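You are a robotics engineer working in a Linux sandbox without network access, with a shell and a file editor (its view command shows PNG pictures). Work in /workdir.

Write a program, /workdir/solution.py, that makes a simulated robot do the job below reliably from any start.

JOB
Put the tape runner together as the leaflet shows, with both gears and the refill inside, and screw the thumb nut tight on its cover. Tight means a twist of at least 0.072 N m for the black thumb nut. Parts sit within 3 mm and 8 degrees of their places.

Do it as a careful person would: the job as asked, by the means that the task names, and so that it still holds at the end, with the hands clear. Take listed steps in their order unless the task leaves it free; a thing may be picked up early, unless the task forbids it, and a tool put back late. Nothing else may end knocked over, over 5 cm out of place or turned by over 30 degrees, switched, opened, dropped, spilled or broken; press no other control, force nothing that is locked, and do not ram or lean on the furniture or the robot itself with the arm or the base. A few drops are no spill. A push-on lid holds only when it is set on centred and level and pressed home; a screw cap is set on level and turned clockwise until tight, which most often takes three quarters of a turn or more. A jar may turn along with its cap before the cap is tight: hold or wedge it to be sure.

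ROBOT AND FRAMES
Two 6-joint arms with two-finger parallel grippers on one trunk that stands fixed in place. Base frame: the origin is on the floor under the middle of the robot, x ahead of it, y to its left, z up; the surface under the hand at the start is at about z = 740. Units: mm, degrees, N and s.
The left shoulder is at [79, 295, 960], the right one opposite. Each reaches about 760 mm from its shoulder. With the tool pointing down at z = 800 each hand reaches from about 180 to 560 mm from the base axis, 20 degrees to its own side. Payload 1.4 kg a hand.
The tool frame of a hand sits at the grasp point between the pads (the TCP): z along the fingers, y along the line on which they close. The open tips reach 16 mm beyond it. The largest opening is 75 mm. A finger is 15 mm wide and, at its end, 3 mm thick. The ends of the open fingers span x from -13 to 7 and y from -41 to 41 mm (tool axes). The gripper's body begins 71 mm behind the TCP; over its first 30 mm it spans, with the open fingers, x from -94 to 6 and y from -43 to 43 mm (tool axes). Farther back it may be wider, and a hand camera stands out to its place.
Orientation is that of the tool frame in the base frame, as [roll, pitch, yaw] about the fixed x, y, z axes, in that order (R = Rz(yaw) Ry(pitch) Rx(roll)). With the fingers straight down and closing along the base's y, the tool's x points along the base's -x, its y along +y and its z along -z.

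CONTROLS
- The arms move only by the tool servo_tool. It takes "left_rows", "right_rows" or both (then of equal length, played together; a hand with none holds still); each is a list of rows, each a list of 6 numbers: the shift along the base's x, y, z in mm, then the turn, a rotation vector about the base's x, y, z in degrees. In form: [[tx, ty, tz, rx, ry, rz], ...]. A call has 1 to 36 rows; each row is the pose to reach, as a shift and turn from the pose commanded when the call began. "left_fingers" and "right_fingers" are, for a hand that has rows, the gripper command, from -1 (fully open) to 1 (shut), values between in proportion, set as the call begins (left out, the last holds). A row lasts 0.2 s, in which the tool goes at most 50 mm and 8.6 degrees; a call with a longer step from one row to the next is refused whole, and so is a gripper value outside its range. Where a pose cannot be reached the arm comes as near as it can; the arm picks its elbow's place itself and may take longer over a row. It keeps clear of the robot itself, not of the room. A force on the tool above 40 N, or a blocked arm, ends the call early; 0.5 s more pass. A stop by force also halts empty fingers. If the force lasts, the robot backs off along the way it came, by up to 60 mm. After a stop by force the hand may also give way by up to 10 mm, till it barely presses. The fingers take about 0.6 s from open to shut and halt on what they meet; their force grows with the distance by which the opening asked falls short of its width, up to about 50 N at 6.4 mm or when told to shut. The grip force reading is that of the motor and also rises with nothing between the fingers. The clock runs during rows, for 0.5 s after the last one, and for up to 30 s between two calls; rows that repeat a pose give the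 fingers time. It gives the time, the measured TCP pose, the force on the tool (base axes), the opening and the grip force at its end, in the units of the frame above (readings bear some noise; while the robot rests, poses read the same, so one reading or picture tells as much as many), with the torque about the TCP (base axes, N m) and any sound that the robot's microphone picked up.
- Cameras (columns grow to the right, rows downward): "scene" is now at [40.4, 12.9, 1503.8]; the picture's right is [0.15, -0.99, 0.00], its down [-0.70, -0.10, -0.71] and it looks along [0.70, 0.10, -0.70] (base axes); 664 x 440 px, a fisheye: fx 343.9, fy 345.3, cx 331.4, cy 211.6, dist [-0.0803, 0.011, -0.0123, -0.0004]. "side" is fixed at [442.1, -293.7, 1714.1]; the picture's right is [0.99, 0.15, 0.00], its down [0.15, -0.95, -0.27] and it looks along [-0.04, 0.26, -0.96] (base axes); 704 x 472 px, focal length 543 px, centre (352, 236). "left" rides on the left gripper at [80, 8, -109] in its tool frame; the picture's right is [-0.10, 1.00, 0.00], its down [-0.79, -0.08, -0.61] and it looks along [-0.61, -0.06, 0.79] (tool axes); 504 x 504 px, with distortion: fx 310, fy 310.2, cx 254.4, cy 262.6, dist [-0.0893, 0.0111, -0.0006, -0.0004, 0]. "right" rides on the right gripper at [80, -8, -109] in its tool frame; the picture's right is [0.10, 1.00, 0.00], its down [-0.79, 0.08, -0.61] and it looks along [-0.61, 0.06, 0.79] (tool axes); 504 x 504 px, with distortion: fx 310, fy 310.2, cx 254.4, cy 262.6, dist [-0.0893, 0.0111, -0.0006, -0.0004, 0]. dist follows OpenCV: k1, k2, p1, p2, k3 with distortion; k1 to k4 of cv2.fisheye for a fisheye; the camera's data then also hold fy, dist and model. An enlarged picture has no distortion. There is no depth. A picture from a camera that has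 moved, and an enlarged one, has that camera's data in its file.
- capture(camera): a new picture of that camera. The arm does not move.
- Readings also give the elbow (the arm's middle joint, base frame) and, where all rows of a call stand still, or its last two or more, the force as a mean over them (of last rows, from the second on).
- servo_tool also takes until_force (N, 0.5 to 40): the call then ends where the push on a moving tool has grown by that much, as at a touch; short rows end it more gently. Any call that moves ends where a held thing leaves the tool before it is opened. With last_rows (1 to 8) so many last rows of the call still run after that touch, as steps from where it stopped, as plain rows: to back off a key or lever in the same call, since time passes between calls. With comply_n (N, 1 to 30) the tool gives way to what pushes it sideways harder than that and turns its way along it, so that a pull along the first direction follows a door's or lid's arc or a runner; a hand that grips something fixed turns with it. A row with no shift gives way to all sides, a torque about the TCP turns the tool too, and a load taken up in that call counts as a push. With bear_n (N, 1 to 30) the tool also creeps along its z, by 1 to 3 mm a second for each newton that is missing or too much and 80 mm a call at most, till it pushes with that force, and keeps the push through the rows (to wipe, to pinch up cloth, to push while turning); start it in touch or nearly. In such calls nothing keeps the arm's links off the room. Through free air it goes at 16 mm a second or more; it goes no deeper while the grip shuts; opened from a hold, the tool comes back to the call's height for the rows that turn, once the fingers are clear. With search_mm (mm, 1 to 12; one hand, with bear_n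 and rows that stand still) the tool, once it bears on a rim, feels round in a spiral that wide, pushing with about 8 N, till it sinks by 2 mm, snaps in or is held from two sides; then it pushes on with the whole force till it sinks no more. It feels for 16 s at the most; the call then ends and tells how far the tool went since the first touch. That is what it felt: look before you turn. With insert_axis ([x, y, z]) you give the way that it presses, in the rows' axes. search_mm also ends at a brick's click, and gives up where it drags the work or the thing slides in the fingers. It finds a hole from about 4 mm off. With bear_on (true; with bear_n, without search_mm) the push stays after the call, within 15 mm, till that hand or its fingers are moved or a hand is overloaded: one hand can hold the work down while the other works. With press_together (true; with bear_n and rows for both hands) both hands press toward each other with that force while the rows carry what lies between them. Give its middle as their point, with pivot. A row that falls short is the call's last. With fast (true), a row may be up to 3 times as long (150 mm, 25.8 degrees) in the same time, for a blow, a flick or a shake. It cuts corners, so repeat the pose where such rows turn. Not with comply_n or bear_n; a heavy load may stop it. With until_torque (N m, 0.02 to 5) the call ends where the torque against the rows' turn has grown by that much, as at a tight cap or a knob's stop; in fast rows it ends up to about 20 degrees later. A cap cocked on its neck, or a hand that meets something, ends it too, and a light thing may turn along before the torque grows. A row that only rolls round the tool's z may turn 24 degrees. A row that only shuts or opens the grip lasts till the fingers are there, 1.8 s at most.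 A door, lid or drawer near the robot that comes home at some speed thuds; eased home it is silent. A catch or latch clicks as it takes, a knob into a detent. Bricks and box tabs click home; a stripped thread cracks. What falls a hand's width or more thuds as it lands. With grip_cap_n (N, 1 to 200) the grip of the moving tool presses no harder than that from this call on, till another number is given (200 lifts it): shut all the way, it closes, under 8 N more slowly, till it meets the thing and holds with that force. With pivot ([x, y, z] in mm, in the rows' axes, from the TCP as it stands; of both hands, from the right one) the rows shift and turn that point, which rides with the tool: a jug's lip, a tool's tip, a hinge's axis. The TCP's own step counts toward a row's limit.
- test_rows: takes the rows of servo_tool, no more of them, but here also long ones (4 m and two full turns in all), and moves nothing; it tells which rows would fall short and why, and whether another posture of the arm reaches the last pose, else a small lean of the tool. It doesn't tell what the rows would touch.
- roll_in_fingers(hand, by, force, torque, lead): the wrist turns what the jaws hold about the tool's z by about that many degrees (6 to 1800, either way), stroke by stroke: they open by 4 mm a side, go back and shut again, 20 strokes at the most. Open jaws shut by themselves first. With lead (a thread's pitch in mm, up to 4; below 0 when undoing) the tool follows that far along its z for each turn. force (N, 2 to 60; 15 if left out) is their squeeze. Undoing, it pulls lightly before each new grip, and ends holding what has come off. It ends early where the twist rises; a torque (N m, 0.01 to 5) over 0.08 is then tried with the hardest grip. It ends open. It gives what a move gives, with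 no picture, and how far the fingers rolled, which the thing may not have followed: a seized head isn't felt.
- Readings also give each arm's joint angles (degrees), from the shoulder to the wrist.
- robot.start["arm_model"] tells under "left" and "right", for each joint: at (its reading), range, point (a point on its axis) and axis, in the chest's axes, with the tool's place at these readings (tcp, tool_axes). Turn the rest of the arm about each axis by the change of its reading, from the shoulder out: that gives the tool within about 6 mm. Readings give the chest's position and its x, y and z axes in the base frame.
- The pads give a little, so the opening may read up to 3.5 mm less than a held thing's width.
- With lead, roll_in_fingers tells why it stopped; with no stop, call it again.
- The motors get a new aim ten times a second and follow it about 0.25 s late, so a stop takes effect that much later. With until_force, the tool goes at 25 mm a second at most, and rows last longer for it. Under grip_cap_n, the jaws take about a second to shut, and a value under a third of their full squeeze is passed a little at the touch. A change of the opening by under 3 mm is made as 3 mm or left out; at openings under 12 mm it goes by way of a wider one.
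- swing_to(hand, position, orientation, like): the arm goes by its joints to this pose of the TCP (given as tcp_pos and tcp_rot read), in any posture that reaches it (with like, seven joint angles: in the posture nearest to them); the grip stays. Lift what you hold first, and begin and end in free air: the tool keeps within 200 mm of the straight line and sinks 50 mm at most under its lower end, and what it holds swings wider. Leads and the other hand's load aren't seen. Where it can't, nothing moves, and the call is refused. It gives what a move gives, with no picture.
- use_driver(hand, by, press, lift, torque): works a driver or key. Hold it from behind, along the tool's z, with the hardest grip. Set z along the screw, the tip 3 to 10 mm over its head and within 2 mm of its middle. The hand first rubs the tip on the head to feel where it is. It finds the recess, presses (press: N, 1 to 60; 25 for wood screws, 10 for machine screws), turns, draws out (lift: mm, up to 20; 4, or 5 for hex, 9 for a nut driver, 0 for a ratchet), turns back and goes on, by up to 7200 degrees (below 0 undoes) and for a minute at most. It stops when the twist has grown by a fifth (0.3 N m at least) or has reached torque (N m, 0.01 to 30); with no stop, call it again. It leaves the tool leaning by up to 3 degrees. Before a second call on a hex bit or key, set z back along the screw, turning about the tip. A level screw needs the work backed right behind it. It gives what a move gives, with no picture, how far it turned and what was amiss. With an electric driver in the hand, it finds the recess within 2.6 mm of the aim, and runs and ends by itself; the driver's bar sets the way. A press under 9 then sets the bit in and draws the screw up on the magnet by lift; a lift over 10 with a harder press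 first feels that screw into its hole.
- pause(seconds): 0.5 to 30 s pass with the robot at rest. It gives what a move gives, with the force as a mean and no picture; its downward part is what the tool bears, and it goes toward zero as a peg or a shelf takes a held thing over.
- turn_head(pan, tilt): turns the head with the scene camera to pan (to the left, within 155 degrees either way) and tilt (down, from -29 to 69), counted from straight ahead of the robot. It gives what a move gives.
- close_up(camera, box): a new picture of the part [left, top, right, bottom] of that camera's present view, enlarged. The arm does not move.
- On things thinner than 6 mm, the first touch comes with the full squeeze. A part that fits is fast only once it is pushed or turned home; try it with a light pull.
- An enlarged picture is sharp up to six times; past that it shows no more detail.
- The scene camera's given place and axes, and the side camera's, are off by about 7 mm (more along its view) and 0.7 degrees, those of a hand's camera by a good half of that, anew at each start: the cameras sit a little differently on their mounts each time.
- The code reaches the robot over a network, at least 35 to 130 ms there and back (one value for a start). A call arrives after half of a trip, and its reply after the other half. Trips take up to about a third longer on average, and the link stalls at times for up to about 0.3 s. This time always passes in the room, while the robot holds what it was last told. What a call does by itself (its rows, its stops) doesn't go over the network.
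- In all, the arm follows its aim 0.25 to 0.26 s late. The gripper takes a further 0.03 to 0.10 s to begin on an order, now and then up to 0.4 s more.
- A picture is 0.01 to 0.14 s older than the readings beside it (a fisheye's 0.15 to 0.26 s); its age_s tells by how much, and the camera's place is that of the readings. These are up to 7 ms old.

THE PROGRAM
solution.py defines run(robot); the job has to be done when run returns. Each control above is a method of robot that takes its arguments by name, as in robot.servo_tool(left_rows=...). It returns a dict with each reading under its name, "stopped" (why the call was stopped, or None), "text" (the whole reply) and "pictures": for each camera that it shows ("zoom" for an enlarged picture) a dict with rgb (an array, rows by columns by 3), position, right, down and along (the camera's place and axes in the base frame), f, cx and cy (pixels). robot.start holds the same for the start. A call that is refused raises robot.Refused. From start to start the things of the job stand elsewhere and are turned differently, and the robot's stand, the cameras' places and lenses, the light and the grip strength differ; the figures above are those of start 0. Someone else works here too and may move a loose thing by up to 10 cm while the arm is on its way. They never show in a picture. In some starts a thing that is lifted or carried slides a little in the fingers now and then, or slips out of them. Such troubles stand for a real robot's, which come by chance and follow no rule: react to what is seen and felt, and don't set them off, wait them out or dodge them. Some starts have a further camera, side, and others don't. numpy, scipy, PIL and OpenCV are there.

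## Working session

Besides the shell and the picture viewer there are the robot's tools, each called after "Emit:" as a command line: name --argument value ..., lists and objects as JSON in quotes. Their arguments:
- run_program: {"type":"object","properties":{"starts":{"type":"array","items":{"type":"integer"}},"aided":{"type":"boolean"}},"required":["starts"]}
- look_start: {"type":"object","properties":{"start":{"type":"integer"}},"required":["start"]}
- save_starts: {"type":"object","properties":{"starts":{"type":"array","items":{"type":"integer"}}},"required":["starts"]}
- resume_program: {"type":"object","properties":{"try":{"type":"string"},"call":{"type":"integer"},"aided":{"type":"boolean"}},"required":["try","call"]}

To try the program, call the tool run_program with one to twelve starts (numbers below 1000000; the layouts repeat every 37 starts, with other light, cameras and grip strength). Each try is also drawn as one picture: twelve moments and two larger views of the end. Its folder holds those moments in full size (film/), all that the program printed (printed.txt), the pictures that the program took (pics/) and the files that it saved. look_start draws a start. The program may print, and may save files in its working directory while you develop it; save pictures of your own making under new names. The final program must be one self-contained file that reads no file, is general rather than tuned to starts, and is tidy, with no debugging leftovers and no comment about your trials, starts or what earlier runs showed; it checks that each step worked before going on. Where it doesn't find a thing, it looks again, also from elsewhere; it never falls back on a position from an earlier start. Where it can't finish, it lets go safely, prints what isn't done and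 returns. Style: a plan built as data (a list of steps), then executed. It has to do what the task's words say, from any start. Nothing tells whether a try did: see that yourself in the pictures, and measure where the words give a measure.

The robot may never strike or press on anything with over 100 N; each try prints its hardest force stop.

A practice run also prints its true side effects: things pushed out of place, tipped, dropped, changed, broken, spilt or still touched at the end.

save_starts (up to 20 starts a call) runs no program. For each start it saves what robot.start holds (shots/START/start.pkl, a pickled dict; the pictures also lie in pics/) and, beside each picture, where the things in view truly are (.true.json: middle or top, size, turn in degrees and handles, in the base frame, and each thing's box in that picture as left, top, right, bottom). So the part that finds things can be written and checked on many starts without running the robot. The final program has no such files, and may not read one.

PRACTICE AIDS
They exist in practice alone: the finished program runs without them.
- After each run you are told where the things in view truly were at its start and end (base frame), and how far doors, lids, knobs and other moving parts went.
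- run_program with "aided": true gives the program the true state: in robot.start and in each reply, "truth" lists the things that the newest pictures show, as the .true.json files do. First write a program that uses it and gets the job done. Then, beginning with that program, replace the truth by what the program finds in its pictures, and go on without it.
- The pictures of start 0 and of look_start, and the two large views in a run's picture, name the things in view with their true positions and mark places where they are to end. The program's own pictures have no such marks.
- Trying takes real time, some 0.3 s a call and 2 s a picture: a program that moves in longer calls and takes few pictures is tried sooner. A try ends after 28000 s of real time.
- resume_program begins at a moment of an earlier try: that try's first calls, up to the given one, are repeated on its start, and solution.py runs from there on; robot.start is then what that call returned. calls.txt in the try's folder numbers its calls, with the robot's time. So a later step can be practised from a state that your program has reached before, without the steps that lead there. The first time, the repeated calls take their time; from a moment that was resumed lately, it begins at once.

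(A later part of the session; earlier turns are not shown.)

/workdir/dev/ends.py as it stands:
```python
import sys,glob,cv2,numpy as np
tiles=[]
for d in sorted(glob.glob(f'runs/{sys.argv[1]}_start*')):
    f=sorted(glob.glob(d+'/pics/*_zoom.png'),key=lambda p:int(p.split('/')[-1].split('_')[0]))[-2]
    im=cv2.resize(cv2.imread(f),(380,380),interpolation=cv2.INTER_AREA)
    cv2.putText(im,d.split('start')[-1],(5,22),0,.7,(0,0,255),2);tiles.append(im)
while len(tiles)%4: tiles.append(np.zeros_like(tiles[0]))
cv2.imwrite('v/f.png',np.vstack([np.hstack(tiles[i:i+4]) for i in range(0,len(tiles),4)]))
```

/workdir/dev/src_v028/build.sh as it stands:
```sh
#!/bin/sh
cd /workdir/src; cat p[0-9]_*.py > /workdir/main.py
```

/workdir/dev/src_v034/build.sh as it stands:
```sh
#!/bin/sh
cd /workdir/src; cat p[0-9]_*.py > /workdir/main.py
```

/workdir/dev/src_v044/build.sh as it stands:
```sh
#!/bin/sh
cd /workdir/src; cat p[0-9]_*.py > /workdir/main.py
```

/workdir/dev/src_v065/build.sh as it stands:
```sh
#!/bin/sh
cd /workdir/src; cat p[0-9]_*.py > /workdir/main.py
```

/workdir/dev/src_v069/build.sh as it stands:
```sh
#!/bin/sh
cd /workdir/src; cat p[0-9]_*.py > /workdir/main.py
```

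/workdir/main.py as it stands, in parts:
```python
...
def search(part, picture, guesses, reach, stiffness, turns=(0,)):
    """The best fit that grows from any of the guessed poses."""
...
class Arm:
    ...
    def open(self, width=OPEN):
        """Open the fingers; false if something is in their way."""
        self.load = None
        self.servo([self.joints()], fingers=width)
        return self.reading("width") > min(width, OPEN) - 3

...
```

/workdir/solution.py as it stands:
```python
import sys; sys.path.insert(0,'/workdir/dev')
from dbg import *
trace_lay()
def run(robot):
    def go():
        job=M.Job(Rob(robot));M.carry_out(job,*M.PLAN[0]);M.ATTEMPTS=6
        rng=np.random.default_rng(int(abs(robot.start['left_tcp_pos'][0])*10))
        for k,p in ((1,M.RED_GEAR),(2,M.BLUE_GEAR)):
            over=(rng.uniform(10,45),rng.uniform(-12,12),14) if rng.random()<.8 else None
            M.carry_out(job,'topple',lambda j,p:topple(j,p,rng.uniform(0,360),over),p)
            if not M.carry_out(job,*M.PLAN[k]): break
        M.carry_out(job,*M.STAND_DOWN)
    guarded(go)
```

View /workdir/v/a.png

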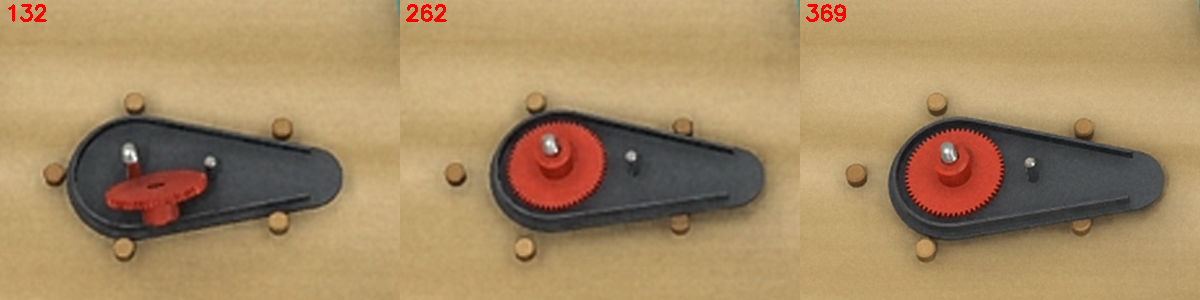

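```bash
cd /workdir; cp solution.py dev/stub_topple.py; sh src/build.sh; cp main.py solution.py; cp -r src dev/src_v089; cp main.py dev/final_v089.py; awk 'length>120' solution.py; python3 -m pyflakes solution.py 2>&1 | head; python3 - <<'E'
import ast,re
s=open('/workdir/solution.py').read();t=ast.parse(s)
names=set()
for n in ast.walk(t):
    if isinstance(n,(ast.FunctionDef,ast.ClassDef)): names.add(n.name)
for n in t.body:
    if isinstance(n,ast.Assign):
        for x in ast.walk(n.targets[0]):
            if isinstance(x,ast.Name): names.add(x.id)
    if isinstance(n,(ast.Import,ast.ImportFrom)):
        for a in n.names: names.add(a.asname or a.name)
print('used once:',[n for n in names if len(re.findall(r'\b'+re.escape(n)+r'\b',s))<2])
print([l for l in s.splitlines() if re.search(r'truth|open\(["\']|pickle|\.json|\bstart \d|trial|debug|TODO',l)])
E
sed -n 1,40p solution.py; wc -l solution.py
```

```text
python3.13: No module named pyflakes
used once: ['run']
[]
"""Put the tape runner together: red gear, blue gear, refill, cover, thumb nut.

The head camera finds the parts.  Each arm calibrates itself against the shell, so that
poses are kept in one level frame that is tied to the shell.  Hand cameras measure the
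parts, lying or held, by fitting edge models.  Units are mm, degrees and N.
"""
import itertools
from dataclasses import dataclass, field, replace

import cv2
import numpy as np
from scipy.linalg import block_diag
from scipy.optimize import least_squares
from scipy.spatial.transform import Rotation


class Trouble(Exception):
    """An action did not work out, and the step has to be tried again."""


# ----------------------------------------------------------------------------- geometry

def cos_sin(angle):
    return np.cos(np.radians(angle)), np.sin(np.radians(angle))


def rot_x(angle):
    c, s = cos_sin(angle)
    return np.array([[1, 0, 0], [0, c, -s], [0, s, c]])


def rot_y(angle):
    c, s = cos_sin(angle)
    return np.array([[c, 0, s], [0, 1, 0], [-s, 0, c]])


def rot_z(angle):
    c, s = cos_sin(angle)
    return np.array([[c, -s, 0], [s, c, 0], [0, 0, 1]])

1702 solution.py
```

Emit:
run_program --starts '[500,501,502,503,504,505,506,507,508,509,510,511]'

```text
start 500: the program ran to its end; ended at 1260 s after 964 calls; force stops 0; side effects: none; picture: runs/089_start500/film.png
truly, at the start (base frame, mm): large red gear middle [447.0, 2.0, 756.0], turned 180.0 degrees; small blue gear middle [427.0, -277.0, 752.0], turned 27.0 degrees; tape refill middle [575.0, 197.0, 754.0], turned 53.0 degrees; teal runner cover middle [624.0, -94.0, 756.0], turned -88.0 degrees; black thumb nut middle [425.0, 64.0, 754.0], turned 129.0 degrees; runner parts board middle [495.0, -20.0, 747.0], turned -90.0 degrees; grey runner shell middle [530.0, -24.0, 762.0], turned -90.0 degrees
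truly, at the end (base frame, mm): large red gear middle [534.0, -2.0, 758.0], turned 148.0 degrees; small blue gear middle [533.0, -33.0, 758.0], turned 130.0 degrees; tape refill middle [532.0, -38.0, 760.0], turned -92.0 degrees; teal runner cover middle [532.0, -29.0, 760.0], turned -92.0 degrees; black thumb nut middle [534.0, -2.0, 774.0], turned 83.0 degrees; foam sticker f middle [640.0, -523.0, 754.0], turned -90.0 degrees; red foam heart middle [637.0, -589.0, 754.0], turned -90.0 degrees
The tape runner is together and its thumb nut is tight.

start 501: the program ran to its end; ended at 853 s after 615 calls; force stops 0; side effects: none; picture: runs/089_start501/film.png
truly, at the start (base frame, mm): large red gear middle [353.0, 4.0, 756.0], turned -58.0 degrees; small blue gear middle [273.0, 1.0, 756.0], turned -30.0 degrees; tape refill middle [499.0, 220.0, 754.0], turned -16.0 degrees; teal runner cover middle [530.0, -212.0, 757.0], turned 69.0 degrees; black thumb nut middle [310.0, -80.0, 754.0], turned -18.0 degrees; runner parts board middle [395.0, -20.0, 747.0], turned -90.0 degrees; grey runner shell middle [430.0, -24.0, 762.0], turned -90.0 degrees; tape runner leaflet middle [721.0, 7.0, 873.0], turned -93.0 degrees
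truly, at the end (base frame, mm): large red gear middle [432.0, 5.0, 758.0], turned -153.0 degrees; small blue gear middle [430.0, -25.0, 758.0], turned 5.0 degrees; tape refill middle [430.0, -30.0, 760.0], turned -94.0 degrees; teal runner cover middle [430.0, -23.0, 760.0], turned -92.0 degrees; black thumb nut middle [431.0, 5.0, 774.0], turned -11.0 degrees; foam sticker f middle [540.0, -523.0, 754.0], turned -90.0 degrees; red foam heart middle [537.0, -589.0, 754.0], turned -90.0 degrees; foam sticker o middle [540.0, -655.0, 754.0], turned -90.0 degrees; foam sticker p middle [618.0, -523.0, 754.0], turned -90.0 degrees; foam sticker c middle [618.0, -589.0, 754.0], turned -90.0 degrees; foam sticker n middle [618.0, -655.0, 754.0], turned -90.0 degrees
The tape runner is together and its thumb nut is tight.

start 502: the program ran to its end; ended at 816 s after 620 calls; force stops 0; side effects: none; picture: runs/089_start502/film.png
truly, at the start (base frame, mm): large red gear middle [428.0, 226.0, 756.0], turned 106.0 degrees; small blue gear middle [440.0, -97.0, 756.0], turned 148.0 degrees; tape refill middle [558.0, 268.0, 754.0], turned -101.0 degrees; teal runner cover middle [552.0, -96.0, 758.0], turned -44.0 degrees; black thumb nut middle [419.0, 62.0, 754.0], turned -169.0 degrees; red foam heart middle [587.0, -439.0, 754.0], turned -90.0 degrees; foam sticker f middle [590.0, -373.0, 754.0], turned -90.0 degrees; foam sticker o middle [590.0, -505.0, 754.0], turned -90.0 degrees
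truly, at the end (base frame, mm): large red gear middle [482.0, 154.0, 758.0], turned 25.0 degrees; small blue gear middle [480.0, 123.0, 758.0], turned -166.0 degrees; tape refill middle [480.0, 119.0, 760.0], turned -92.0 degrees; teal runner cover middle [481.0, 127.0, 760.0], turned -91.0 degrees; black thumb nut middle [481.0, 154.0, 774.0], turned -110.0 degrees; red foam heart middle [587.0, -439.0, 754.0], turned -90.0 degrees; foam sticker o middle [590.0, -505.0, 754.0], turned -90.0 degrees; foam sticker f middle [590.0, -373.0, 754.0], turned -90.0 degrees; runner parts board middle [446.0, 130.0, 747.0], turned -90.0 degrees
Trying to put the red gear on the tall stud: the red gear is not where it was seen.
The tape runner is together and its thumb nut is tight.

start 503: the program ran to its end; ended at 832 s after 611 calls; force stops 0; side effects: none; picture: runs/089_start503/film.png
truly, at the start (base frame, mm): large red gear middle [405.0, -48.0, 756.0], turned 73.0 degrees; small blue gear middle [427.0, -302.0, 756.0], turned -147.0 degrees; tape refill middle [501.0, 199.0, 748.0], turned 177.0 degrees; teal runner cover middle [551.0, 83.0, 758.0], turned 139.0 degrees; black thumb nut middle [371.0, -118.0, 754.0], turned 102.0 degrees; runner parts board middle [445.0, -70.0, 747.0], turned -90.0 degrees; grey runner shell middle [480.0, -74.0, 762.0], turned -90.0 degrees
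truly, at the end (base frame, mm): large red gear middle [482.0, -44.0, 758.0], turned 28.0 degrees; small blue gear middle [480.0, -75.0, 758.0], turned -151.0 degrees; tape refill middle [480.0, -80.0, 760.0], turned -92.0 degrees; teal runner cover middle [481.0, -73.0, 760.0], turned -92.0 degrees; black thumb nut middle [482.0, -45.0, 774.0], turned -157.0 degrees; foam sticker f middle [590.0, -573.0, 754.0], turned -90.0 degrees; red foam heart middle [587.0, -639.0, 754.0], turned -90.0 degrees; foam sticker o middle [590.0, -705.0, 754.0], turned -90.0 degrees
The tape runner is together and its thumb nut is tight.

start 504: the program ran to its end; ended at 831 s after 629 calls; force stops 0; side effects: none; picture: runs/089_start504/film.png
truly, at the start (base frame, mm): large red gear middle [368.0, 162.0, 756.0], turned 42.0 degrees; small blue gear middle [449.0, -176.0, 747.0], turned -8.0 degrees; tape refill middle [517.0, 279.0, 754.0], turned 90.0 degrees; teal runner cover middle [554.0, -120.0, 758.0], turned -52.0 degrees; black thumb nut middle [424.0, 176.0, 754.0], turned 62.0 degrees; runner parts board middle [445.0, 130.0, 747.0], turned -90.0 degrees; grey runner shell middle [480.0, 126.0, 762.0], turned -90.0 degrees; red foam heart middle [587.0, -439.0, 754.0], turned -90.0 degrees; foam sticker f middle [590.0, -373.0, 754.0], turned -90.0 degrees; foam sticker o middle [590.0, -505.0, 754.0], turned -90.0 degrees; tape runner leaflet middle [766.0, 129.0, 873.0], turned -91.0 degrees
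truly, at the end (base frame, mm): large red gear middle [482.0, 150.0, 758.0], turned 21.0 degrees; small blue gear middle [481.0, 119.0, 758.0], turned -36.0 degrees; tape refill middle [481.0, 114.0, 760.0], turned -92.0 degrees; teal runner cover middle [481.0, 123.0, 760.0], turned -92.0 degrees; black thumb nut middle [482.0, 150.0, 774.0], turned 109.0 degrees; red foam heart middle [587.0, -439.0, 754.0], turned -90.0 degrees; foam sticker o middle [590.0, -505.0, 754.0], turned -90.0 degrees; foam sticker f middle [590.0, -373.0, 754.0], turned -90.0 degrees; runner parts board middle [445.0, 130.0, 747.0], turned -90.0 degrees; grey runner shell middle [481.0, 122.0, 762.0], turned -92.0 degrees
Trying to put the cover on: the cover slipped out of the fingers.
The tape runner is together and its thumb nut is tight.

start 505: the program ran to its end; ended at 1239 s after 966 calls; force stops 0; side effects: none; picture: runs/089_start505/film.png
truly, at the start (base frame, mm): large red gear middle [534.0, 88.0, 756.0], turned 144.0 degrees; small blue gear middle [327.0, -82.0, 747.0], turned -9.0 degrees; tape refill middle [559.0, 248.0, 752.0], turned 133.0 degrees; teal runner cover middle [602.0, -71.0, 758.0], turned 91.0 degrees; black thumb nut middle [434.0, 19.0, 754.0], turned 117.0 degrees; runner parts board middle [495.0, -20.0, 747.0], turned -90.0 degrees; grey runner shell middle [530.0, -24.0, 762.0], turned -90.0 degrees
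truly, at the end (base frame, mm): large red gear middle [533.0, 2.0, 758.0], turned 119.0 degrees; small blue gear middle [532.0, -29.0, 758.0], turned -95.0 degrees; tape refill middle [532.0, -35.0, 760.0], turned -92.0 degrees; teal runner cover middle [532.0, -26.0, 760.0], turned -91.0 degrees; black thumb nut middle [533.0, 2.0, 774.0], turned 152.0 degrees; foam sticker f middle [640.0, -523.0, 754.0], turned -90.0 degrees; red foam heart middle [637.0, -589.0, 754.0], turned -90.0 degrees
Trying to put the cover on: the fingers did not get round the cover.
The tape runner is together and its thumb nut is tight.

start 506: the program ran to its end; ended at 1014 s after 772 calls; force stops 0; side effects: none; picture: runs/089_start506/film.png
truly, at the start (base frame, mm): large red gear middle [429.0, -19.0, 756.0], turned 34.0 degrees; small blue gear middle [358.0, -148.0, 752.0], turned 125.0 degrees; tape refill middle [636.0, 194.0, 750.0], turned 87.0 degrees; teal runner cover middle [589.0, -180.0, 758.0], turned 83.0 degrees; black thumb nut middle [407.0, 134.0, 754.0], turned -178.0 degrees; runner parts board middle [495.0, 30.0, 747.0], turned -90.0 degrees; grey runner shell middle [530.0, 26.0, 762.0], turned -90.0 degrees
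truly, at the end (base frame, mm): large red gear middle [533.0, 49.0, 758.0], turned -2.0 degrees; small blue gear middle [532.0, 18.0, 758.0], turned -114.0 degrees; tape refill middle [532.0, 14.0, 760.0], turned -92.0 degrees; teal runner cover middle [532.0, 22.0, 760.0], turned -91.0 degrees; black thumb nut middle [533.0, 49.0, 774.0], turned 149.0 degrees; foam sticker f middle [640.0, -473.0, 754.0], turned -90.0 degrees; red foam heart middle [637.0, -539.0, 754.0], turned -90.0 degrees; foam sticker o middle [640.0, -605.0, 754.0], turned -90.0 degrees
Trying to put the cover on: the fingers did not get round the cover.
Trying to put the cover on: the cover is not where it was seen.
The tape runner is together and its thumb nut is tight.

start 507: the program ran to its end; ended at 883 s after 641 calls; force stops 0; side effects: none; picture: runs/089_start507/film.png
truly, at the start (base frame, mm): large red gear middle [454.0, 184.0, 756.0], turned -42.0 degrees; small blue gear middle [359.0, 139.0, 753.0], turned -100.0 degrees; tape refill middle [617.0, 253.0, 754.0], turned -5.0 degrees; teal runner cover middle [560.0, -2.0, 758.0], turned 0.0 degrees; black thumb nut middle [462.0, 114.0, 754.0], turned -157.0 degrees; runner parts board middle [495.0, 130.0, 747.0], turned -90.0 degrees; grey runner shell middle [530.0, 126.0, 762.0], turned -90.0 degrees
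truly, at the end (base frame, mm): large red gear middle [531.0, 155.0, 758.0], turned -130.0 degrees; small blue gear middle [531.0, 123.0, 758.0], turned -156.0 degrees; tape refill middle [530.0, 119.0, 760.0], turned -92.0 degrees; teal runner cover middle [531.0, 127.0, 760.0], turned -92.0 degrees; black thumb nut middle [531.0, 154.0, 774.0], turned -149.0 degrees; red foam heart middle [637.0, -439.0, 754.0], turned -90.0 degrees; foam sticker o middle [640.0, -505.0, 754.0], turned -90.0 degrees; foam sticker f middle [640.0, -373.0, 754.0], turned -90.0 degrees
Trying to screw the thumb nut tight: the hand was hindered in turning the nut: stopped in row 4 (left hand): the held thing left the tool; the commanded pose is now the measured one.
The tape runner is together and its thumb nut is tight.

start 508: the program ran to its end; ended at 912 s after 673 calls; force stops 0; side effects: none; picture: runs/089_start508/film.png
truly, at the start (base frame, mm): large red gear middle [473.0, -22.0, 756.0], turned 57.0 degrees; small blue gear middle [384.0, -146.0, 756.0], turned -176.0 degrees; tape refill middle [562.0, 96.0, 754.0], turned -73.0 degrees; teal runner cover middle [545.0, -146.0, 758.0], turned 19.0 degrees; black thumb nut middle [360.0, 7.0, 754.0], turned -178.0 degrees; runner parts board middle [445.0, 80.0, 747.0], turned -90.0 degrees; grey runner shell middle [480.0, 76.0, 762.0], turned -90.0 degrees; foam sticker f middle [590.0, -423.0, 754.0], turned -90.0 degrees; red foam heart middle [587.0, -489.0, 754.0], turned -90.0 degrees; tape runner leaflet middle [743.0, 134.0, 873.0], turned -90.0 degrees; foam sticker p middle [668.0, -423.0, 754.0], turned -90.0 degrees
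truly, at the end (base frame, mm): large red gear middle [482.0, 99.0, 758.0], turned 39.0 degrees; small blue gear middle [480.0, 68.0, 758.0], turned 85.0 degrees; tape refill middle [479.0, 64.0, 760.0], turned -93.0 degrees; teal runner cover middle [481.0, 72.0, 760.0], turned -91.0 degrees; black thumb nut middle [482.0, 99.0, 774.0], turned -102.0 degrees; red foam heart middle [587.0, -489.0, 754.0], turned -90.0 degrees; foam sticker f middle [590.0, -423.0, 754.0], turned -90.0 degrees; foam sticker o middle [590.0, -555.0, 754.0], turned -90.0 degrees; foam sticker c middle [668.0, -489.0, 754.0], turned -90.0 degrees
The tape runner is together and its thumb nut is tight.

start 509: the program ran to its end; ended at 896 s after 630 calls; force stops 0; side effects: none; picture: runs/089_start509/film.png
truly, at the start (base frame, mm): large red gear middle [322.0, -50.0, 756.0], turned -24.0 degrees; small blue gear middle [383.0, -260.0, 756.0], turned 94.0 degrees; tape refill middle [471.0, 161.0, 754.0], turned -59.0 degrees; teal runner cover middle [450.0, -228.0, 758.0], turned 80.0 degrees; black thumb nut middle [371.0, 13.0, 754.0], turned 152.0 degrees; runner parts board middle [395.0, -20.0, 747.0], turned -90.0 degrees; grey runner shell middle [430.0, -24.0, 762.0], turned -90.0 degrees; tape runner leaflet middle [673.0, -22.0, 873.0], turned -90.0 degrees
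truly, at the end (base frame, mm): large red gear middle [431.0, 4.0, 758.0], turned -100.0 degrees; small blue gear middle [430.0, -27.0, 758.0], turned 174.0 degrees; tape refill middle [429.0, -32.0, 760.0], turned -93.0 degrees; teal runner cover middle [430.0, -23.0, 760.0], turned -92.0 degrees; black thumb nut middle [431.0, 4.0, 774.0], turned 166.0 degrees; foam sticker f middle [540.0, -523.0, 754.0], turned -90.0 degrees; red foam heart middle [537.0, -589.0, 754.0], turned -90.0 degrees; foam sticker o middle [540.0, -655.0, 754.0], turned -90.0 degrees; foam sticker p middle [618.0, -523.0, 754.0], turned -90.0 degrees; foam sticker c middle [618.0, -589.0, 754.0], turned -90.0 degrees; foam sticker n middle [618.0, -655.0, 754.0], turned -90.0 degrees
Trying to put the red gear on the tall stud: the red gear is not where it was seen.
Trying to put the refill over both hubs: the refill slipped out of the fingers.
The tape runner is together and its thumb nut is tight.

start 510: the program ran to its end; ended at 827 s after 597 calls; force stops 0; side effects: none; picture: runs/089_start510/film.png
truly, at the start (base frame, mm): large red gear middle [387.0, 69.0, 756.0], turned -114.0 degrees; small blue gear middle [375.0, -332.0, 747.0], turned 89.0 degrees; tape refill middle [537.0, 268.0, 745.0], turned -83.0 degrees; teal runner cover middle [467.0, -226.0, 758.0], turned -73.0 degrees; black thumb nut middle [348.0, -14.0, 754.0], turned 126.0 degrees; runner parts board middle [395.0, -20.0, 747.0], turned -90.0 degrees; grey runner shell middle [430.0, -24.0, 762.0], turned -90.0 degrees; tape runner leaflet middle [683.0, -44.0, 873.0], turned -94.0 degrees; foam sticker f middle [540.0, -523.0, 754.0], turned -90.0 degrees
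truly, at the end (base frame, mm): large red gear middle [432.0, -1.0, 758.0], turned 172.0 degrees; small blue gear middle [431.0, -32.0, 758.0], turned 92.0 degrees; tape refill middle [430.0, -36.0, 760.0], turned -95.0 degrees; teal runner cover middle [431.0, -28.0, 760.0], turned -92.0 degrees; black thumb nut middle [432.0, 0.0, 774.0], turned 147.0 degrees; foam sticker f middle [540.0, -523.0, 754.0], turned -90.0 degrees; red foam heart middle [537.0, -589.0, 754.0], turned -90.0 degrees; foam sticker o middle [540.0, -655.0, 754.0], turned -90.0 degrees; foam sticker p middle [618.0, -523.0, 754.0], turned -90.0 degrees; foam sticker c middle [618.0, -589.0, 754.0], turned -90.0 degrees; foam sticker n middle [618.0, -655.0, 754.0], turned -90.0 degrees
The tape runner is together and its thumb nut is tight.

start 511: the program ran to its end; ended at 815 s after 624 calls; force stops 0; side effects: none; picture: runs/089_start511/film.png
truly, at the start (base frame, mm): large red gear middle [305.0, -44.0, 756.0], turned -30.0 degrees; small blue gear middle [364.0, -293.0, 756.0], turned 8.0 degrees; tape refill middle [557.0, -62.0, 745.0], turned -91.0 degrees; teal runner cover middle [455.0, -312.0, 758.0], turned -117.0 degrees; black thumb nut middle [359.0, -27.0, 754.0], turned 98.0 degrees; runner parts board middle [395.0, -70.0, 747.0], turned -90.0 degrees; grey runner shell middle [430.0, -74.0, 762.0], turned -90.0 degrees; foam sticker f middle [540.0, -573.0, 754.0], turned -90.0 degrees; foam sticker p middle [618.0, -573.0, 754.0], turned -90.0 degrees; red foam heart middle [537.0, -639.0, 754.0], turned -90.0 degrees
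truly, at the end (base frame, mm): large red gear middle [432.0, -45.0, 758.0], turned -9.0 degrees; small blue gear middle [430.0, -76.0, 758.0], turned 24.0 degrees; tape refill middle [431.0, -80.0, 760.0], turned -91.0 degrees; teal runner cover middle [430.0, -73.0, 760.0], turned -91.0 degrees; black thumb nut middle [431.0, -45.0, 774.0], turned -165.0 degrees; foam sticker f middle [540.0, -573.0, 754.0], turned -90.0 degrees; red foam heart middle [537.0, -639.0, 754.0], turned -90.0 degrees; foam sticker o middle [540.0, -705.0, 754.0], turned -90.0 degrees; foam sticker p middle [618.0, -573.0, 754.0], turned -90.0 degrees; foam sticker c middle [618.0, -639.0, 754.0], turned -90.0 degrees; runner parts board middle [395.0, -70.0, 747.0], turned -90.0 degrees
Trying to put the refill over both hubs: the refill slipped out of the fingers.
The tape runner is together and its thumb nut is tight.
```

```bash
cd /workdir; python3 dev/ends.py 089; cat dev/tight.py; echo ------; cat dev/replay3.py; echo -----; ls runs/089_start500 runs/089_start500/film; tail -22 runs/089_start501/calls.txt; ls runs | tail -70 | sed 's/_start.*//' | uniq -c
```

```text
import glob,re,sys,numpy as np
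def strokes(d):
    L=open(d+'/dbg.txt').read().split('\n');out=[];cur=None;prev=None;fr=None
    for l in L:
        m=re.search(r'NUT h=(\S+) q=\S+ \(\[(.*?)\], (\S+), (\d+)\) \(\[(.*?)\], (\S+),',l)
        if m:
            now=dict(h=float(m.group(1)),z=float(m.group(2).split(',')[2]),yaw=float(m.group(3))-float(m.group(6)))
            if cur and prev and cur['tw']:
                cmd=cur['tw'][-1][1];act=prev['yaw']-now['yaw'];lag=(cmd-act+180)%360-180
                out.append(dict(cur,h=prev['h'],z=now['z'],h2=now['h'],cmd=cmd,lag=lag))
            prev=now;cur=None
        if '  shut' in l: cur=dict(w=float(l.split()[-1]),tw=[],tight=False)
        m=re.search(r'twist (\S+) (\(4,\))? ?at (\d+) \[(.*?)\] (\S+) \[(.*?)\]',l)
        if m and cur: cur['tw'].append((float(m.group(1)),float(m.group(3)),bool(m.group(2)),float(m.group(5)),float(m.group(6).split()[2])))
        if 'TIGHT' in l and cur: cur['tight']=True
    return out
if __name__=='__main__':
  for d in sorted(sum((glob.glob(f'runs/{p}*') for p in sys.argv[1:]),[])):
    try: s=strokes(d)
    except FileNotFoundError: continue
    if not s: continue
    mean=lambda k:np.mean([t[0] for t in k['tw'] if not t[2]])
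    print(d[5:].ljust(13),f"tot {sum(k['cmd']-k['lag'] for k in s):5.0f}",'mean',' '.join(f"{100*mean(k):2.0f}" for k in s[:-1]),'| last',' '.join(f"{100*t[0]:.0f}{'*'*t[2]}" for t in s[-1]['tw']),f"lag {s[-1]['lag']:.0f} z {s[-1]['z']:.0f} h {s[-1]['h2']}")
def detail(d):
    for k in strokes(d): print(f"h {k['h']:4.1f} w {k['w']} ",' '.join(f"{100*t[0]:.0f}{'*'*t[2]}" for t in k['tw']),f"| w {k['tw'][-1][3]} cmd {k['cmd']:.0f} lag {k['lag']:.0f}",'TIGHT'*k['tight'])
------
import sys,time;sys.path.insert(0,'/workdir/dev')
from show import *
np.set_printoptions(precision=1,suppress=True)
D=load('029_start4');ims=[]
b=M.Bench(None,[]);st=pickle.load(open('/workdir/runs/028_start4/state_337.pkl','rb'));b.board=st['board'];b.shell=st['shell']
for f in D['fits']:
    pic=picture(D,f);t=time.time()
    if f['n']==387:
        r=M.search(M.COVER,pic,[f['a'][0]],6,f['a'][1],(-3,0,3));part=M.COVER
    elif f['n'] in(427,430,433):
        rough=f['a'][0][0];part=M.NUT;r=M.search(part,pic,[rough]+b.resting_poses(part,rough),*f['a'][1:])
    else: continue
    print(f['n'],round(r[1],2),r[0][:3,3],M.tilt_of(r[0]),time.time()-t);ims.append(draw(part,pic,r[0]))
sheet(ims)
-----
runs/089_start500:
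calls.txt
film
film.png
pics
printed.txt
solution.py

runs/089_start500/film:
00_0s.png
01_46s.png
02_86s.png
03_143s.png
04_200s.png
05_312s.png
06_431s.png
07_622s.png
08_729s.png
09_899s.png
10_1051s.png
11_1260s.png
594 819.9 s pause
595 821.5 s servo_tool
596 825.0 s servo_tool
597 825.1 s close_up
598 825.3 s close_up
599 826.2 s servo_tool
600 827.1 s servo_tool
601 827.9 s servo_tool
602 828.7 s servo_tool
603 829.5 s servo_tool
604 832.2 s servo_tool
605 833.6 s servo_tool
606 835.5 s servo_tool
607 836.3 s servo_tool
608 838.0 s servo_tool
609 840.4 s servo_tool
610 840.5 s close_up
611 840.7 s close_up
612 842.7 s servo_tool
613 846.9 s servo_tool
614 851.1 s servo_tool
615 852.8 s servo_tool
      2 066
      1 067
      1 068
     12 069
      1 070
      1 071
      1 072
      1 073
      1 074
      1 075
      1 076
      1 077
      1 078
      1 079
      1 080
      1 081
     12 082
      1 083
      1 084
      1 085
      4 086
      5 087
      6 088
     12 089
```

View /workdir/v/f.png

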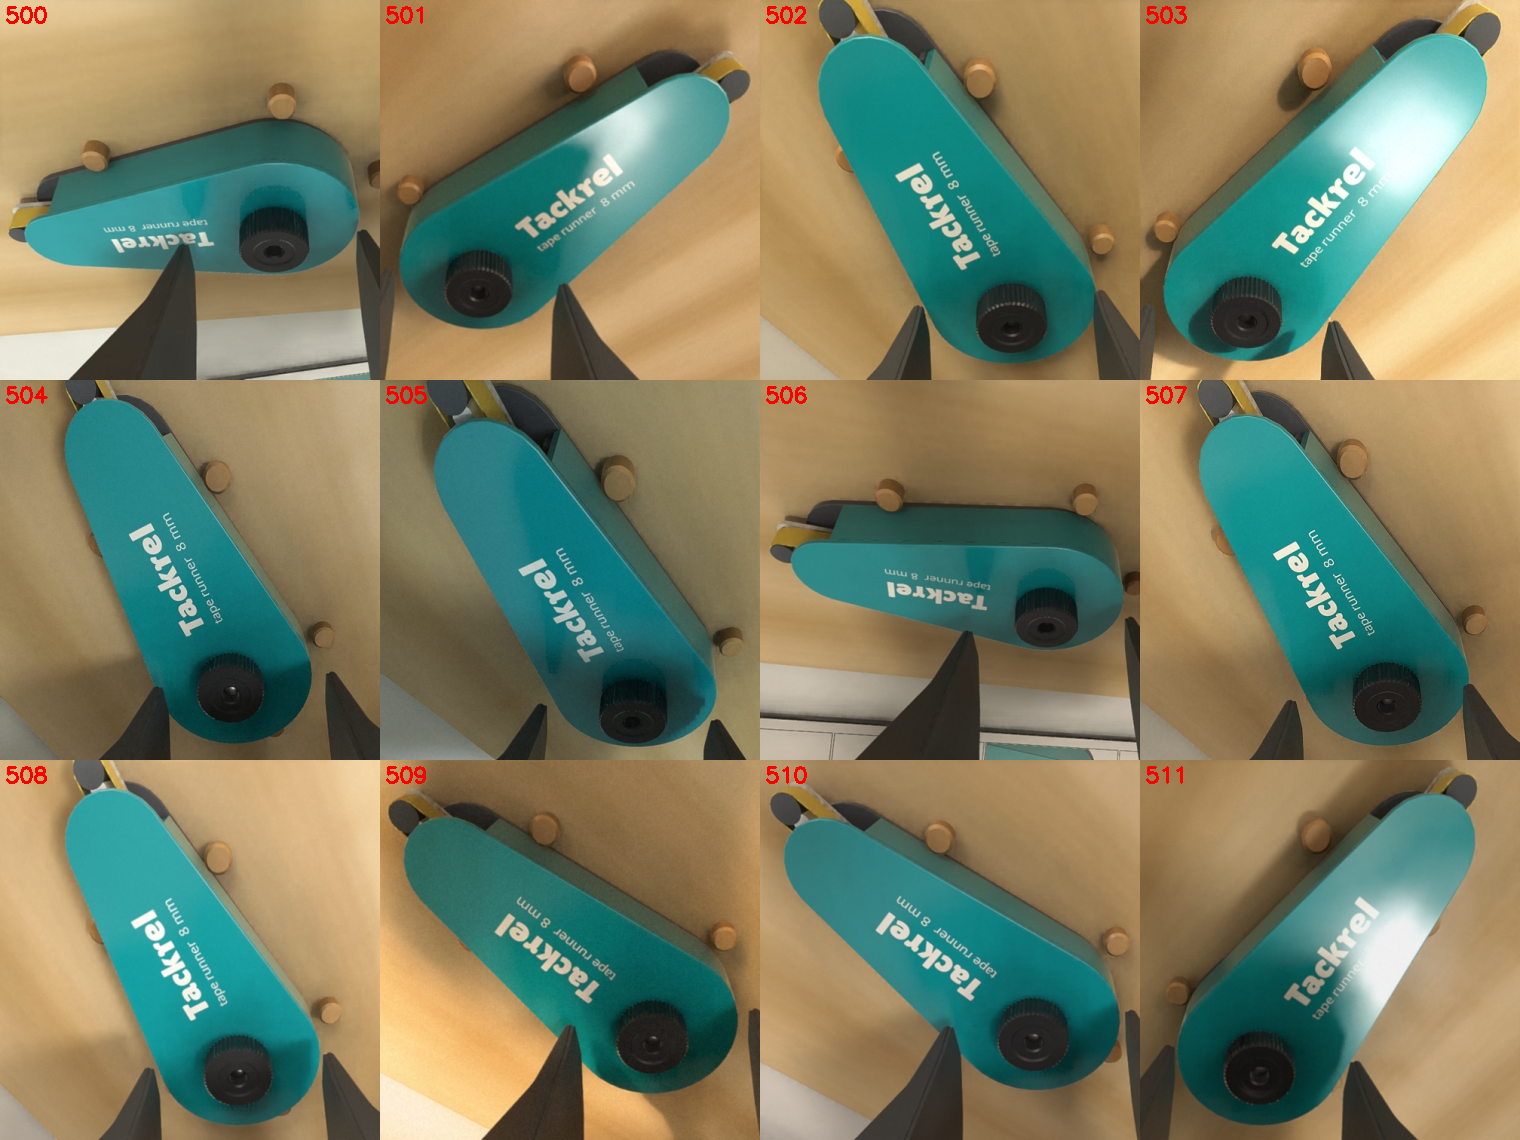

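```bash
cd /workdir; ls -d runs/07[0-2]* runs/081*; cat runs/071*/solution.py; cat runs/071*/printed.txt; python3 - <<'E'
import glob
for d in sorted(glob.glob('/workdir/runs/089_start*')):
    L=[l.split() for l in open(d+'/calls.txt') if l[0].isdigit()]
    p=[int(l[0]) for l in L if l[-1]=='pause'];c=[int(l[0]) for l in L if l[-1]=='close_up']
    print(d[-3:],'last',L[-1][0],'pauses',p[-7:],'closeups',c[-6:])
E
```

```text
runs/070_start409
runs/071_start408
runs/072_start400
runs/081_start411
def run(robot):
    t={x['name']:x for x in robot.start.get('truth',[])}
    n,c=t.get('black thumb nut'),t.get('teal runner cover')
    print('BEFORE LAST STROKE nut',n and n['yaw'],'cover',c and c['yaw'])
BEFORE LAST STROKE nut 10.0 cover -92.0
500 last 964 pauses [818, 840, 841, 842, 943, 944, 945] closeups [935, 936, 948, 949, 959, 960]
501 last 615 pauses [587, 588, 589, 592, 593, 594] closeups [578, 579, 597, 598, 610, 611]
502 last 620 pauses [599, 600, 601] closeups [591, 592, 604, 605, 616, 617]
503 last 611 pauses [592, 593, 594] closeups [584, 585, 597, 598, 607, 608]
504 last 629 pauses [431, 606, 607, 608, 611, 612, 613] closeups [593, 594, 616, 617, 625, 626]
505 last 966 pauses [933, 934, 935, 947, 948, 949] closeups [938, 939, 952, 953, 961, 962]
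506 last 772 pauses [752, 753, 754] closeups [741, 742, 757, 758, 767, 768]
507 last 641 pauses [586, 589, 590, 591, 621, 622, 623] closeups [607, 608, 626, 627, 637, 638]
508 last 673 pauses [608, 650, 651, 652, 655, 656, 657] closeups [642, 643, 660, 661, 669, 670]
509 last 630 pauses [534, 538, 539, 540, 611, 612, 613] closeups [601, 602, 616, 617, 626, 627]
510 last 597 pauses [516, 573, 574, 575, 578, 579, 580] closeups [563, 564, 583, 584, 593, 594]
511 last 624 pauses [576, 579, 580, 581, 604, 605, 606] closeups [597, 598, 609, 610, 620, 621]
```

```bash
cd /workdir; cmp solution.py dev/final_v089.py && cat > solution.py <<'E'
import numpy as np
from scipy.spatial.transform import Rotation
def run(robot):
    s=robot.start;side=min(('left','right'),key=lambda n:abs(s[n+'_width']-20))
    def twist(): return np.mean([robot.pause(seconds=.5)[side+'_moment'][2] for _ in range(12)])
    def yaw():
        t={}
        for cam in (side,'scene'): t.update({x['name']:x['yaw'] for x in robot.capture(camera=cam).get('truth',[])})
        return t.get('black thumb nut',np.nan)-t.get('teal runner cover',np.nan)
    z=Rotation.from_euler('xyz',s[side+'_tcp_rot'],degrees=True).as_matrix()[:,2]
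    def turn(a): robot.servo_tool(**{side+'_rows':[[0,0,0,0,0,-a*k/4] for k in (1,2,3,4,4,4)]},pivot=[float(v) for v in 11*z])
    held,y0=twist(),yaw()
    turn(20);more,y1=twist(),yaw()
    robot.servo_tool(**{side+'_rows':[[0,0,h,0,0,0] for h in (9,9,9,20,32,32)],side+'_fingers':-.35})
    turn(-20);turn(20);free=twist()
    print(f"width {s[side+'_width']} twist at the try's end {held-free:.3f} Nm; 20 deg more: {more-free:.3f} Nm, nut followed {(y0-y1+180)%360-180:.0f} deg; free {free:.3f}")
E
python3 - <<'E'
import glob
for d in sorted(glob.glob('/workdir/runs/089_start*')):
    L=[l.split() for l in open(d+'/calls.txt') if l[0].isdigit()]
    c=[int(l[0]) for l in L if l[-1]=='close_up'];T={int(l[0]):float(l[1]) for l in L}
    n=c[-2]-3;print(d[-3:],n,[round(T[k]-T[k-1],1) for k in range(n-3,n+4)])
E
```

```text
500 956 [2.6, 1.4, 1.5, 0.9, 1.6, 2.4, 0.1]
501 607 [2.7, 1.4, 1.9, 0.8, 1.7, 2.4, 0.1]
502 613 [2.6, 1.4, 1.8, 0.8, 1.6, 2.3, 0.1]
503 604 [2.6, 1.4, 1.9, 0.7, 1.6, 2.4, 0.1]
504 622 [2.5, 1.4, 1.9, 0.7, 1.6, 2.4, 0.0]
505 958 [2.6, 1.4, 1.3, 0.8, 1.6, 2.4, 0.0]
506 764 [1.4, 1.9, 1.3, 0.8, 1.5, 3.2, 0.1]
507 634 [2.6, 1.4, 1.4, 0.8, 1.6, 2.4, 0.1]
508 666 [2.5, 1.4, 1.4, 0.8, 1.6, 2.4, 0.0]
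509 623 [1.5, 1.6, 1.5, 1.3, 1.7, 3.2, 0.1]
510 590 [2.6, 1.4, 1.4, 0.8, 1.6, 2.4, 0.1]
511 617 [1.4, 1.4, 1.3, 0.8, 1.6, 3.1, 0.1]
```

Emit:
resume_program --try "089_start501" --call 607 --aided true

```text
start 501: the program ran to its end; ended at 884 s after 44 calls; force stops 0; side effects: none; picture: runs/090_start501/film.png
truly, at the start (base frame, mm): large red gear middle [353.0, 4.0, 756.0], turned -58.0 degrees; small blue gear middle [273.0, 1.0, 756.0], turned -30.0 degrees; tape refill middle [499.0, 220.0, 754.0], turned -16.0 degrees; teal runner cover middle [530.0, -212.0, 757.0], turned 69.0 degrees; black thumb nut middle [310.0, -80.0, 754.0], turned -18.0 degrees; runner parts board middle [395.0, -20.0, 747.0], turned -90.0 degrees; grey runner shell middle [430.0, -24.0, 762.0], turned -90.0 degrees; tape runner leaflet middle [721.0, 7.0, 873.0], turned -93.0 degrees
truly, at the end (base frame, mm): large red gear middle [432.0, 5.0, 758.0], turned -153.0 degrees; small blue gear middle [430.0, -25.0, 758.0], turned 5.0 degrees; tape refill middle [430.0, -30.0, 760.0], turned -94.0 degrees; teal runner cover middle [430.0, -22.0, 760.0], turned -92.0 degrees; black thumb nut middle [432.0, 6.0, 774.0], turned -13.0 degrees; grey runner shell middle [431.0, -22.0, 762.0], turned -92.0 degrees; runner parts board middle [396.0, -19.0, 747.0], turned -90.0 degrees; tape runner leaflet middle [721.0, 7.0, 873.0], turned -93.0 degrees
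width 20.0 twist at the try's end 0.276 Nm; 20 deg more: 0.182 Nm, nut followed 0 deg; free 0.018
```

Emit:
resume_program --try "089_start500" --call 956 --aided true

```text
start 500: the program ran to its end; ended at 1294 s after 44 calls; force stops 0; side effects: none; picture: runs/091_start500/film.png
truly, at the start (base frame, mm): large red gear middle [447.0, 2.0, 756.0], turned 180.0 degrees; small blue gear middle [427.0, -277.0, 752.0], turned 27.0 degrees; tape refill middle [575.0, 197.0, 754.0], turned 53.0 degrees; teal runner cover middle [624.0, -94.0, 756.0], turned -88.0 degrees; black thumb nut middle [425.0, 64.0, 754.0], turned 129.0 degrees; runner parts board middle [495.0, -20.0, 747.0], turned -90.0 degrees; grey runner shell middle [530.0, -24.0, 762.0], turned -90.0 degrees
truly, at the end (base frame, mm): large red gear middle [533.0, -2.0, 758.0], turned 148.0 degrees; small blue gear middle [533.0, -33.0, 758.0], turned 131.0 degrees; tape refill middle [532.0, -38.0, 760.0], turned -92.0 degrees; teal runner cover middle [532.0, -29.0, 760.0], turned -91.0 degrees; black thumb nut middle [533.0, -2.0, 774.0], turned 82.0 degrees; grey runner shell middle [533.0, -30.0, 762.0], turned -92.0 degrees; runner parts board middle [497.0, -21.0, 747.0], turned -90.0 degrees; tape runner leaflet middle [812.0, -8.0, 873.0], turned -79.0 degrees; foam sticker f middle [640.0, -523.0, 754.0], turned -90.0 degrees; red foam heart middle [637.0, -589.0, 754.0], turned -90.0 degrees
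width 19.8 twist at the try's end 0.245 Nm; 20 deg more: 0.167 Nm, nut followed 1 deg; free 0.008
```

Emit:
resume_program --try "089_start502" --call 613 --aided true

```text
start 502: the program ran to its end; ended at 849 s after 44 calls; force stops 0; side effects: none; picture: runs/092_start502/film.png
truly, at the start (base frame, mm): large red gear middle [428.0, 226.0, 756.0], turned 106.0 degrees; small blue gear middle [440.0, -97.0, 756.0], turned 148.0 degrees; tape refill middle [558.0, 268.0, 754.0], turned -101.0 degrees; teal runner cover middle [552.0, -96.0, 758.0], turned -44.0 degrees; black thumb nut middle [419.0, 62.0, 754.0], turned -169.0 degrees; red foam heart middle [587.0, -439.0, 754.0], turned -90.0 degrees; foam sticker f middle [590.0, -373.0, 754.0], turned -90.0 degrees; foam sticker o middle [590.0, -505.0, 754.0], turned -90.0 degrees
truly, at the end (base frame, mm): large red gear middle [482.0, 153.0, 758.0], turned 26.0 degrees; small blue gear middle [481.0, 122.0, 758.0], turned -166.0 degrees; tape refill middle [481.0, 118.0, 760.0], turned -92.0 degrees; teal runner cover middle [481.0, 126.0, 760.0], turned -91.0 degrees; black thumb nut middle [482.0, 153.0, 774.0], turned -111.0 degrees; grey runner shell middle [481.0, 125.0, 762.0], turned -92.0 degrees; runner parts board middle [446.0, 130.0, 747.0], turned -90.0 degrees; tape runner leaflet middle [749.0, 135.0, 873.0], turned -83.0 degrees; red foam heart middle [587.0, -439.0, 754.0], turned -90.0 degrees; foam sticker o middle [590.0, -505.0, 754.0], turned -90.0 degrees; foam sticker f middle [590.0, -373.0, 754.0], turned -90.0 degrees
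width 20.7 twist at the try's end 0.226 Nm; 20 deg more: 0.128 Nm, nut followed 1 deg; free 0.017
```

Emit:
resume_program --try "089_start503" --call 604 --aided true

```text
start 503: the program ran to its end; ended at 863 s after 44 calls; force stops 0; side effects: none; picture: runs/093_start503/film.png
truly, at the start (base frame, mm): large red gear middle [405.0, -48.0, 756.0], turned 73.0 degrees; small blue gear middle [427.0, -302.0, 756.0], turned -147.0 degrees; tape refill middle [501.0, 199.0, 748.0], turned 177.0 degrees; teal runner cover middle [551.0, 83.0, 758.0], turned 139.0 degrees; black thumb nut middle [371.0, -118.0, 754.0], turned 102.0 degrees; runner parts board middle [445.0, -70.0, 747.0], turned -90.0 degrees; grey runner shell middle [480.0, -74.0, 762.0], turned -90.0 degrees
truly, at the end (base frame, mm): large red gear middle [482.0, -44.0, 758.0], turned 28.0 degrees; small blue gear middle [481.0, -75.0, 758.0], turned -151.0 degrees; tape refill middle [481.0, -80.0, 760.0], turned -92.0 degrees; teal runner cover middle [481.0, -73.0, 760.0], turned -91.0 degrees; black thumb nut middle [482.0, -45.0, 774.0], turned -158.0 degrees; grey runner shell middle [481.0, -73.0, 762.0], turned -92.0 degrees; runner parts board middle [446.0, -70.0, 747.0], turned -90.0 degrees; tape runner leaflet middle [763.0, -158.0, 873.0], turned -97.0 degrees
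width 20.0 twist at the try's end 0.187 Nm; 20 deg more: 0.120 Nm, nut followed 1 deg; free 0.025
```

Emit:
resume_program --try "089_start504" --call 622 --aided true

```text
start 504: the program ran to its end; ended at 864 s after 44 calls; force stops 0; side effects: none; picture: runs/094_start504/film.png
truly, at the start (base frame, mm): large red gear middle [368.0, 162.0, 756.0], turned 42.0 degrees; small blue gear middle [449.0, -176.0, 747.0], turned -8.0 degrees; tape refill middle [517.0, 279.0, 754.0], turned 90.0 degrees; teal runner cover middle [554.0, -120.0, 758.0], turned -52.0 degrees; black thumb nut middle [424.0, 176.0, 754.0], turned 62.0 degrees; runner parts board middle [445.0, 130.0, 747.0], turned -90.0 degrees; grey runner shell middle [480.0, 126.0, 762.0], turned -90.0 degrees; red foam heart middle [587.0, -439.0, 754.0], turned -90.0 degrees; foam sticker f middle [590.0, -373.0, 754.0], turned -90.0 degrees; foam sticker o middle [590.0, -505.0, 754.0], turned -90.0 degrees; tape runner leaflet middle [766.0, 129.0, 873.0], turned -91.0 degrees
truly, at the end (base frame, mm): large red gear middle [482.0, 150.0, 758.0], turned 21.0 degrees; small blue gear middle [481.0, 119.0, 758.0], turned -36.0 degrees; tape refill middle [481.0, 114.0, 760.0], turned -92.0 degrees; teal runner cover middle [481.0, 122.0, 760.0], turned -92.0 degrees; black thumb nut middle [482.0, 150.0, 774.0], turned 105.0 degrees; grey runner shell middle [481.0, 122.0, 762.0], turned -92.0 degrees; runner parts board middle [445.0, 130.0, 747.0], turned -90.0 degrees; tape runner leaflet middle [766.0, 129.0, 873.0], turned -91.0 degrees; red foam heart middle [587.0, -439.0, 754.0], turned -90.0 degrees; foam sticker o middle [590.0, -505.0, 754.0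], turned -90.0 degrees; foam sticker f middle [590.0, -373.0, 754.0], turned -90.0 degrees
width 19.8 twist at the try's end 0.258 Nm; 20 deg more: 0.145 Nm, nut followed 3 deg; free 0.028
```

Emit:
resume_program --try "089_start505" --call 958 --aided true

```text
start 505: the program ran to its end; ended at 1271 s after 44 calls; force stops 0; side effects: none; picture: runs/095_start505/film.png
truly, at the start (base frame, mm): large red gear middle [534.0, 88.0, 756.0], turned 144.0 degrees; small blue gear middle [327.0, -82.0, 747.0], turned -9.0 degrees; tape refill middle [559.0, 248.0, 752.0], turned 133.0 degrees; teal runner cover middle [602.0, -71.0, 758.0], turned 91.0 degrees; black thumb nut middle [434.0, 19.0, 754.0], turned 117.0 degrees; runner parts board middle [495.0, -20.0, 747.0], turned -90.0 degrees; grey runner shell middle [530.0, -24.0, 762.0], turned -90.0 degrees
truly, at the end (base frame, mm): large red gear middle [533.0, 2.0, 758.0], turned 119.0 degrees; small blue gear middle [532.0, -29.0, 758.0], turned -95.0 degrees; tape refill middle [532.0, -34.0, 760.0], turned -92.0 degrees; teal runner cover middle [532.0, -26.0, 760.0], turned -91.0 degrees; black thumb nut middle [533.0, 3.0, 774.0], turned 151.0 degrees; grey runner shell middle [532.0, -25.0, 762.0], turned -91.0 degrees; runner parts board middle [497.0, -19.0, 747.0], turned -90.0 degrees; tape runner leaflet middle [814.0, 22.0, 873.0], turned -94.0 degrees
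width 20.5 twist at the try's end 0.222 Nm; 20 deg more: 0.093 Nm, nut followed 0 deg; free 0.017
```

Emit:
resume_program --try "089_start506" --call 764 --aided true

```text
start 506: the program ran to its end; ended at 1044 s after 44 calls; force stops 0; side effects: none; picture: runs/096_start506/film.png
truly, at the start (base frame, mm): large red gear middle [429.0, -19.0, 756.0], turned 34.0 degrees; small blue gear middle [358.0, -148.0, 752.0], turned 125.0 degrees; tape refill middle [636.0, 194.0, 750.0], turned 87.0 degrees; teal runner cover middle [589.0, -180.0, 758.0], turned 83.0 degrees; black thumb nut middle [407.0, 134.0, 754.0], turned -178.0 degrees; runner parts board middle [495.0, 30.0, 747.0], turned -90.0 degrees; grey runner shell middle [530.0, 26.0, 762.0], turned -90.0 degrees
truly, at the end (base frame, mm): large red gear middle [531.0, 48.0, 758.0], turned 0.0 degrees; small blue gear middle [531.0, 17.0, 758.0], turned -111.0 degrees; tape refill middle [531.0, 13.0, 760.0], turned -91.0 degrees; teal runner cover middle [531.0, 21.0, 760.0], turned -89.0 degrees; black thumb nut middle [531.0, 49.0, 774.0], turned 151.0 degrees; grey runner shell middle [531.0, 21.0, 762.0], turned -89.0 degrees; runner parts board middle [496.0, 29.0, 747.0], turned -90.0 degrees; tape runner leaflet middle [796.0, 43.0, 873.0], turned -89.0 degrees; foam sticker f middle [640.0, -473.0, 754.0], turned -90.0 degrees; red foam heart middle [637.0, -539.0, 754.0], turned -90.0 degrees; foam sticker o middle [640.0, -605.0, 754.0], turned -90.0 degrees
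width 20.6 twist at the try's end 0.089 Nm; 20 deg more: 0.159 Nm, nut followed 1 deg; free 0.017
```

Emit:
resume_program --try "089_start507" --call 634 --aided true

```text
start 507: the program ran to its end; ended at 917 s after 44 calls; force stops 0; side effects: none; picture: runs/097_start507/film.png
truly, at the start (base frame, mm): large red gear middle [454.0, 184.0, 756.0], turned -42.0 degrees; small blue gear middle [359.0, 139.0, 753.0], turned -100.0 degrees; tape refill middle [617.0, 253.0, 754.0], turned -5.0 degrees; teal runner cover middle [560.0, -2.0, 758.0], turned 0.0 degrees; black thumb nut middle [462.0, 114.0, 754.0], turned -157.0 degrees; runner parts board middle [495.0, 130.0, 747.0], turned -90.0 degrees; grey runner shell middle [530.0, 126.0, 762.0], turned -90.0 degrees
truly, at the end (base frame, mm): large red gear middle [532.0, 154.0, 758.0], turned -130.0 degrees; small blue gear middle [531.0, 123.0, 758.0], turned -156.0 degrees; tape refill middle [530.0, 118.0, 760.0], turned -92.0 degrees; teal runner cover middle [531.0, 127.0, 760.0], turned -92.0 degrees; black thumb nut middle [532.0, 154.0, 774.0], turned -149.0 degrees; grey runner shell middle [531.0, 126.0, 762.0], turned -92.0 degrees; runner parts board middle [496.0, 130.0, 747.0], turned -90.0 degrees; tape runner leaflet middle [810.0, 169.0, 873.0], turned -86.0 degrees; red foam heart middle [637.0, -439.0, 754.0], turned -90.0 degrees; foam sticker o middle [640.0, -505.0, 754.0], turned -90.0 degrees; foam sticker f middle [640.0, -373.0, 754.0], turned -90.0 degrees
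width 20.7 twist at the try's end 0.188 Nm; 20 deg more: 0.028 Nm, nut followed -1 deg; free 0.025
```

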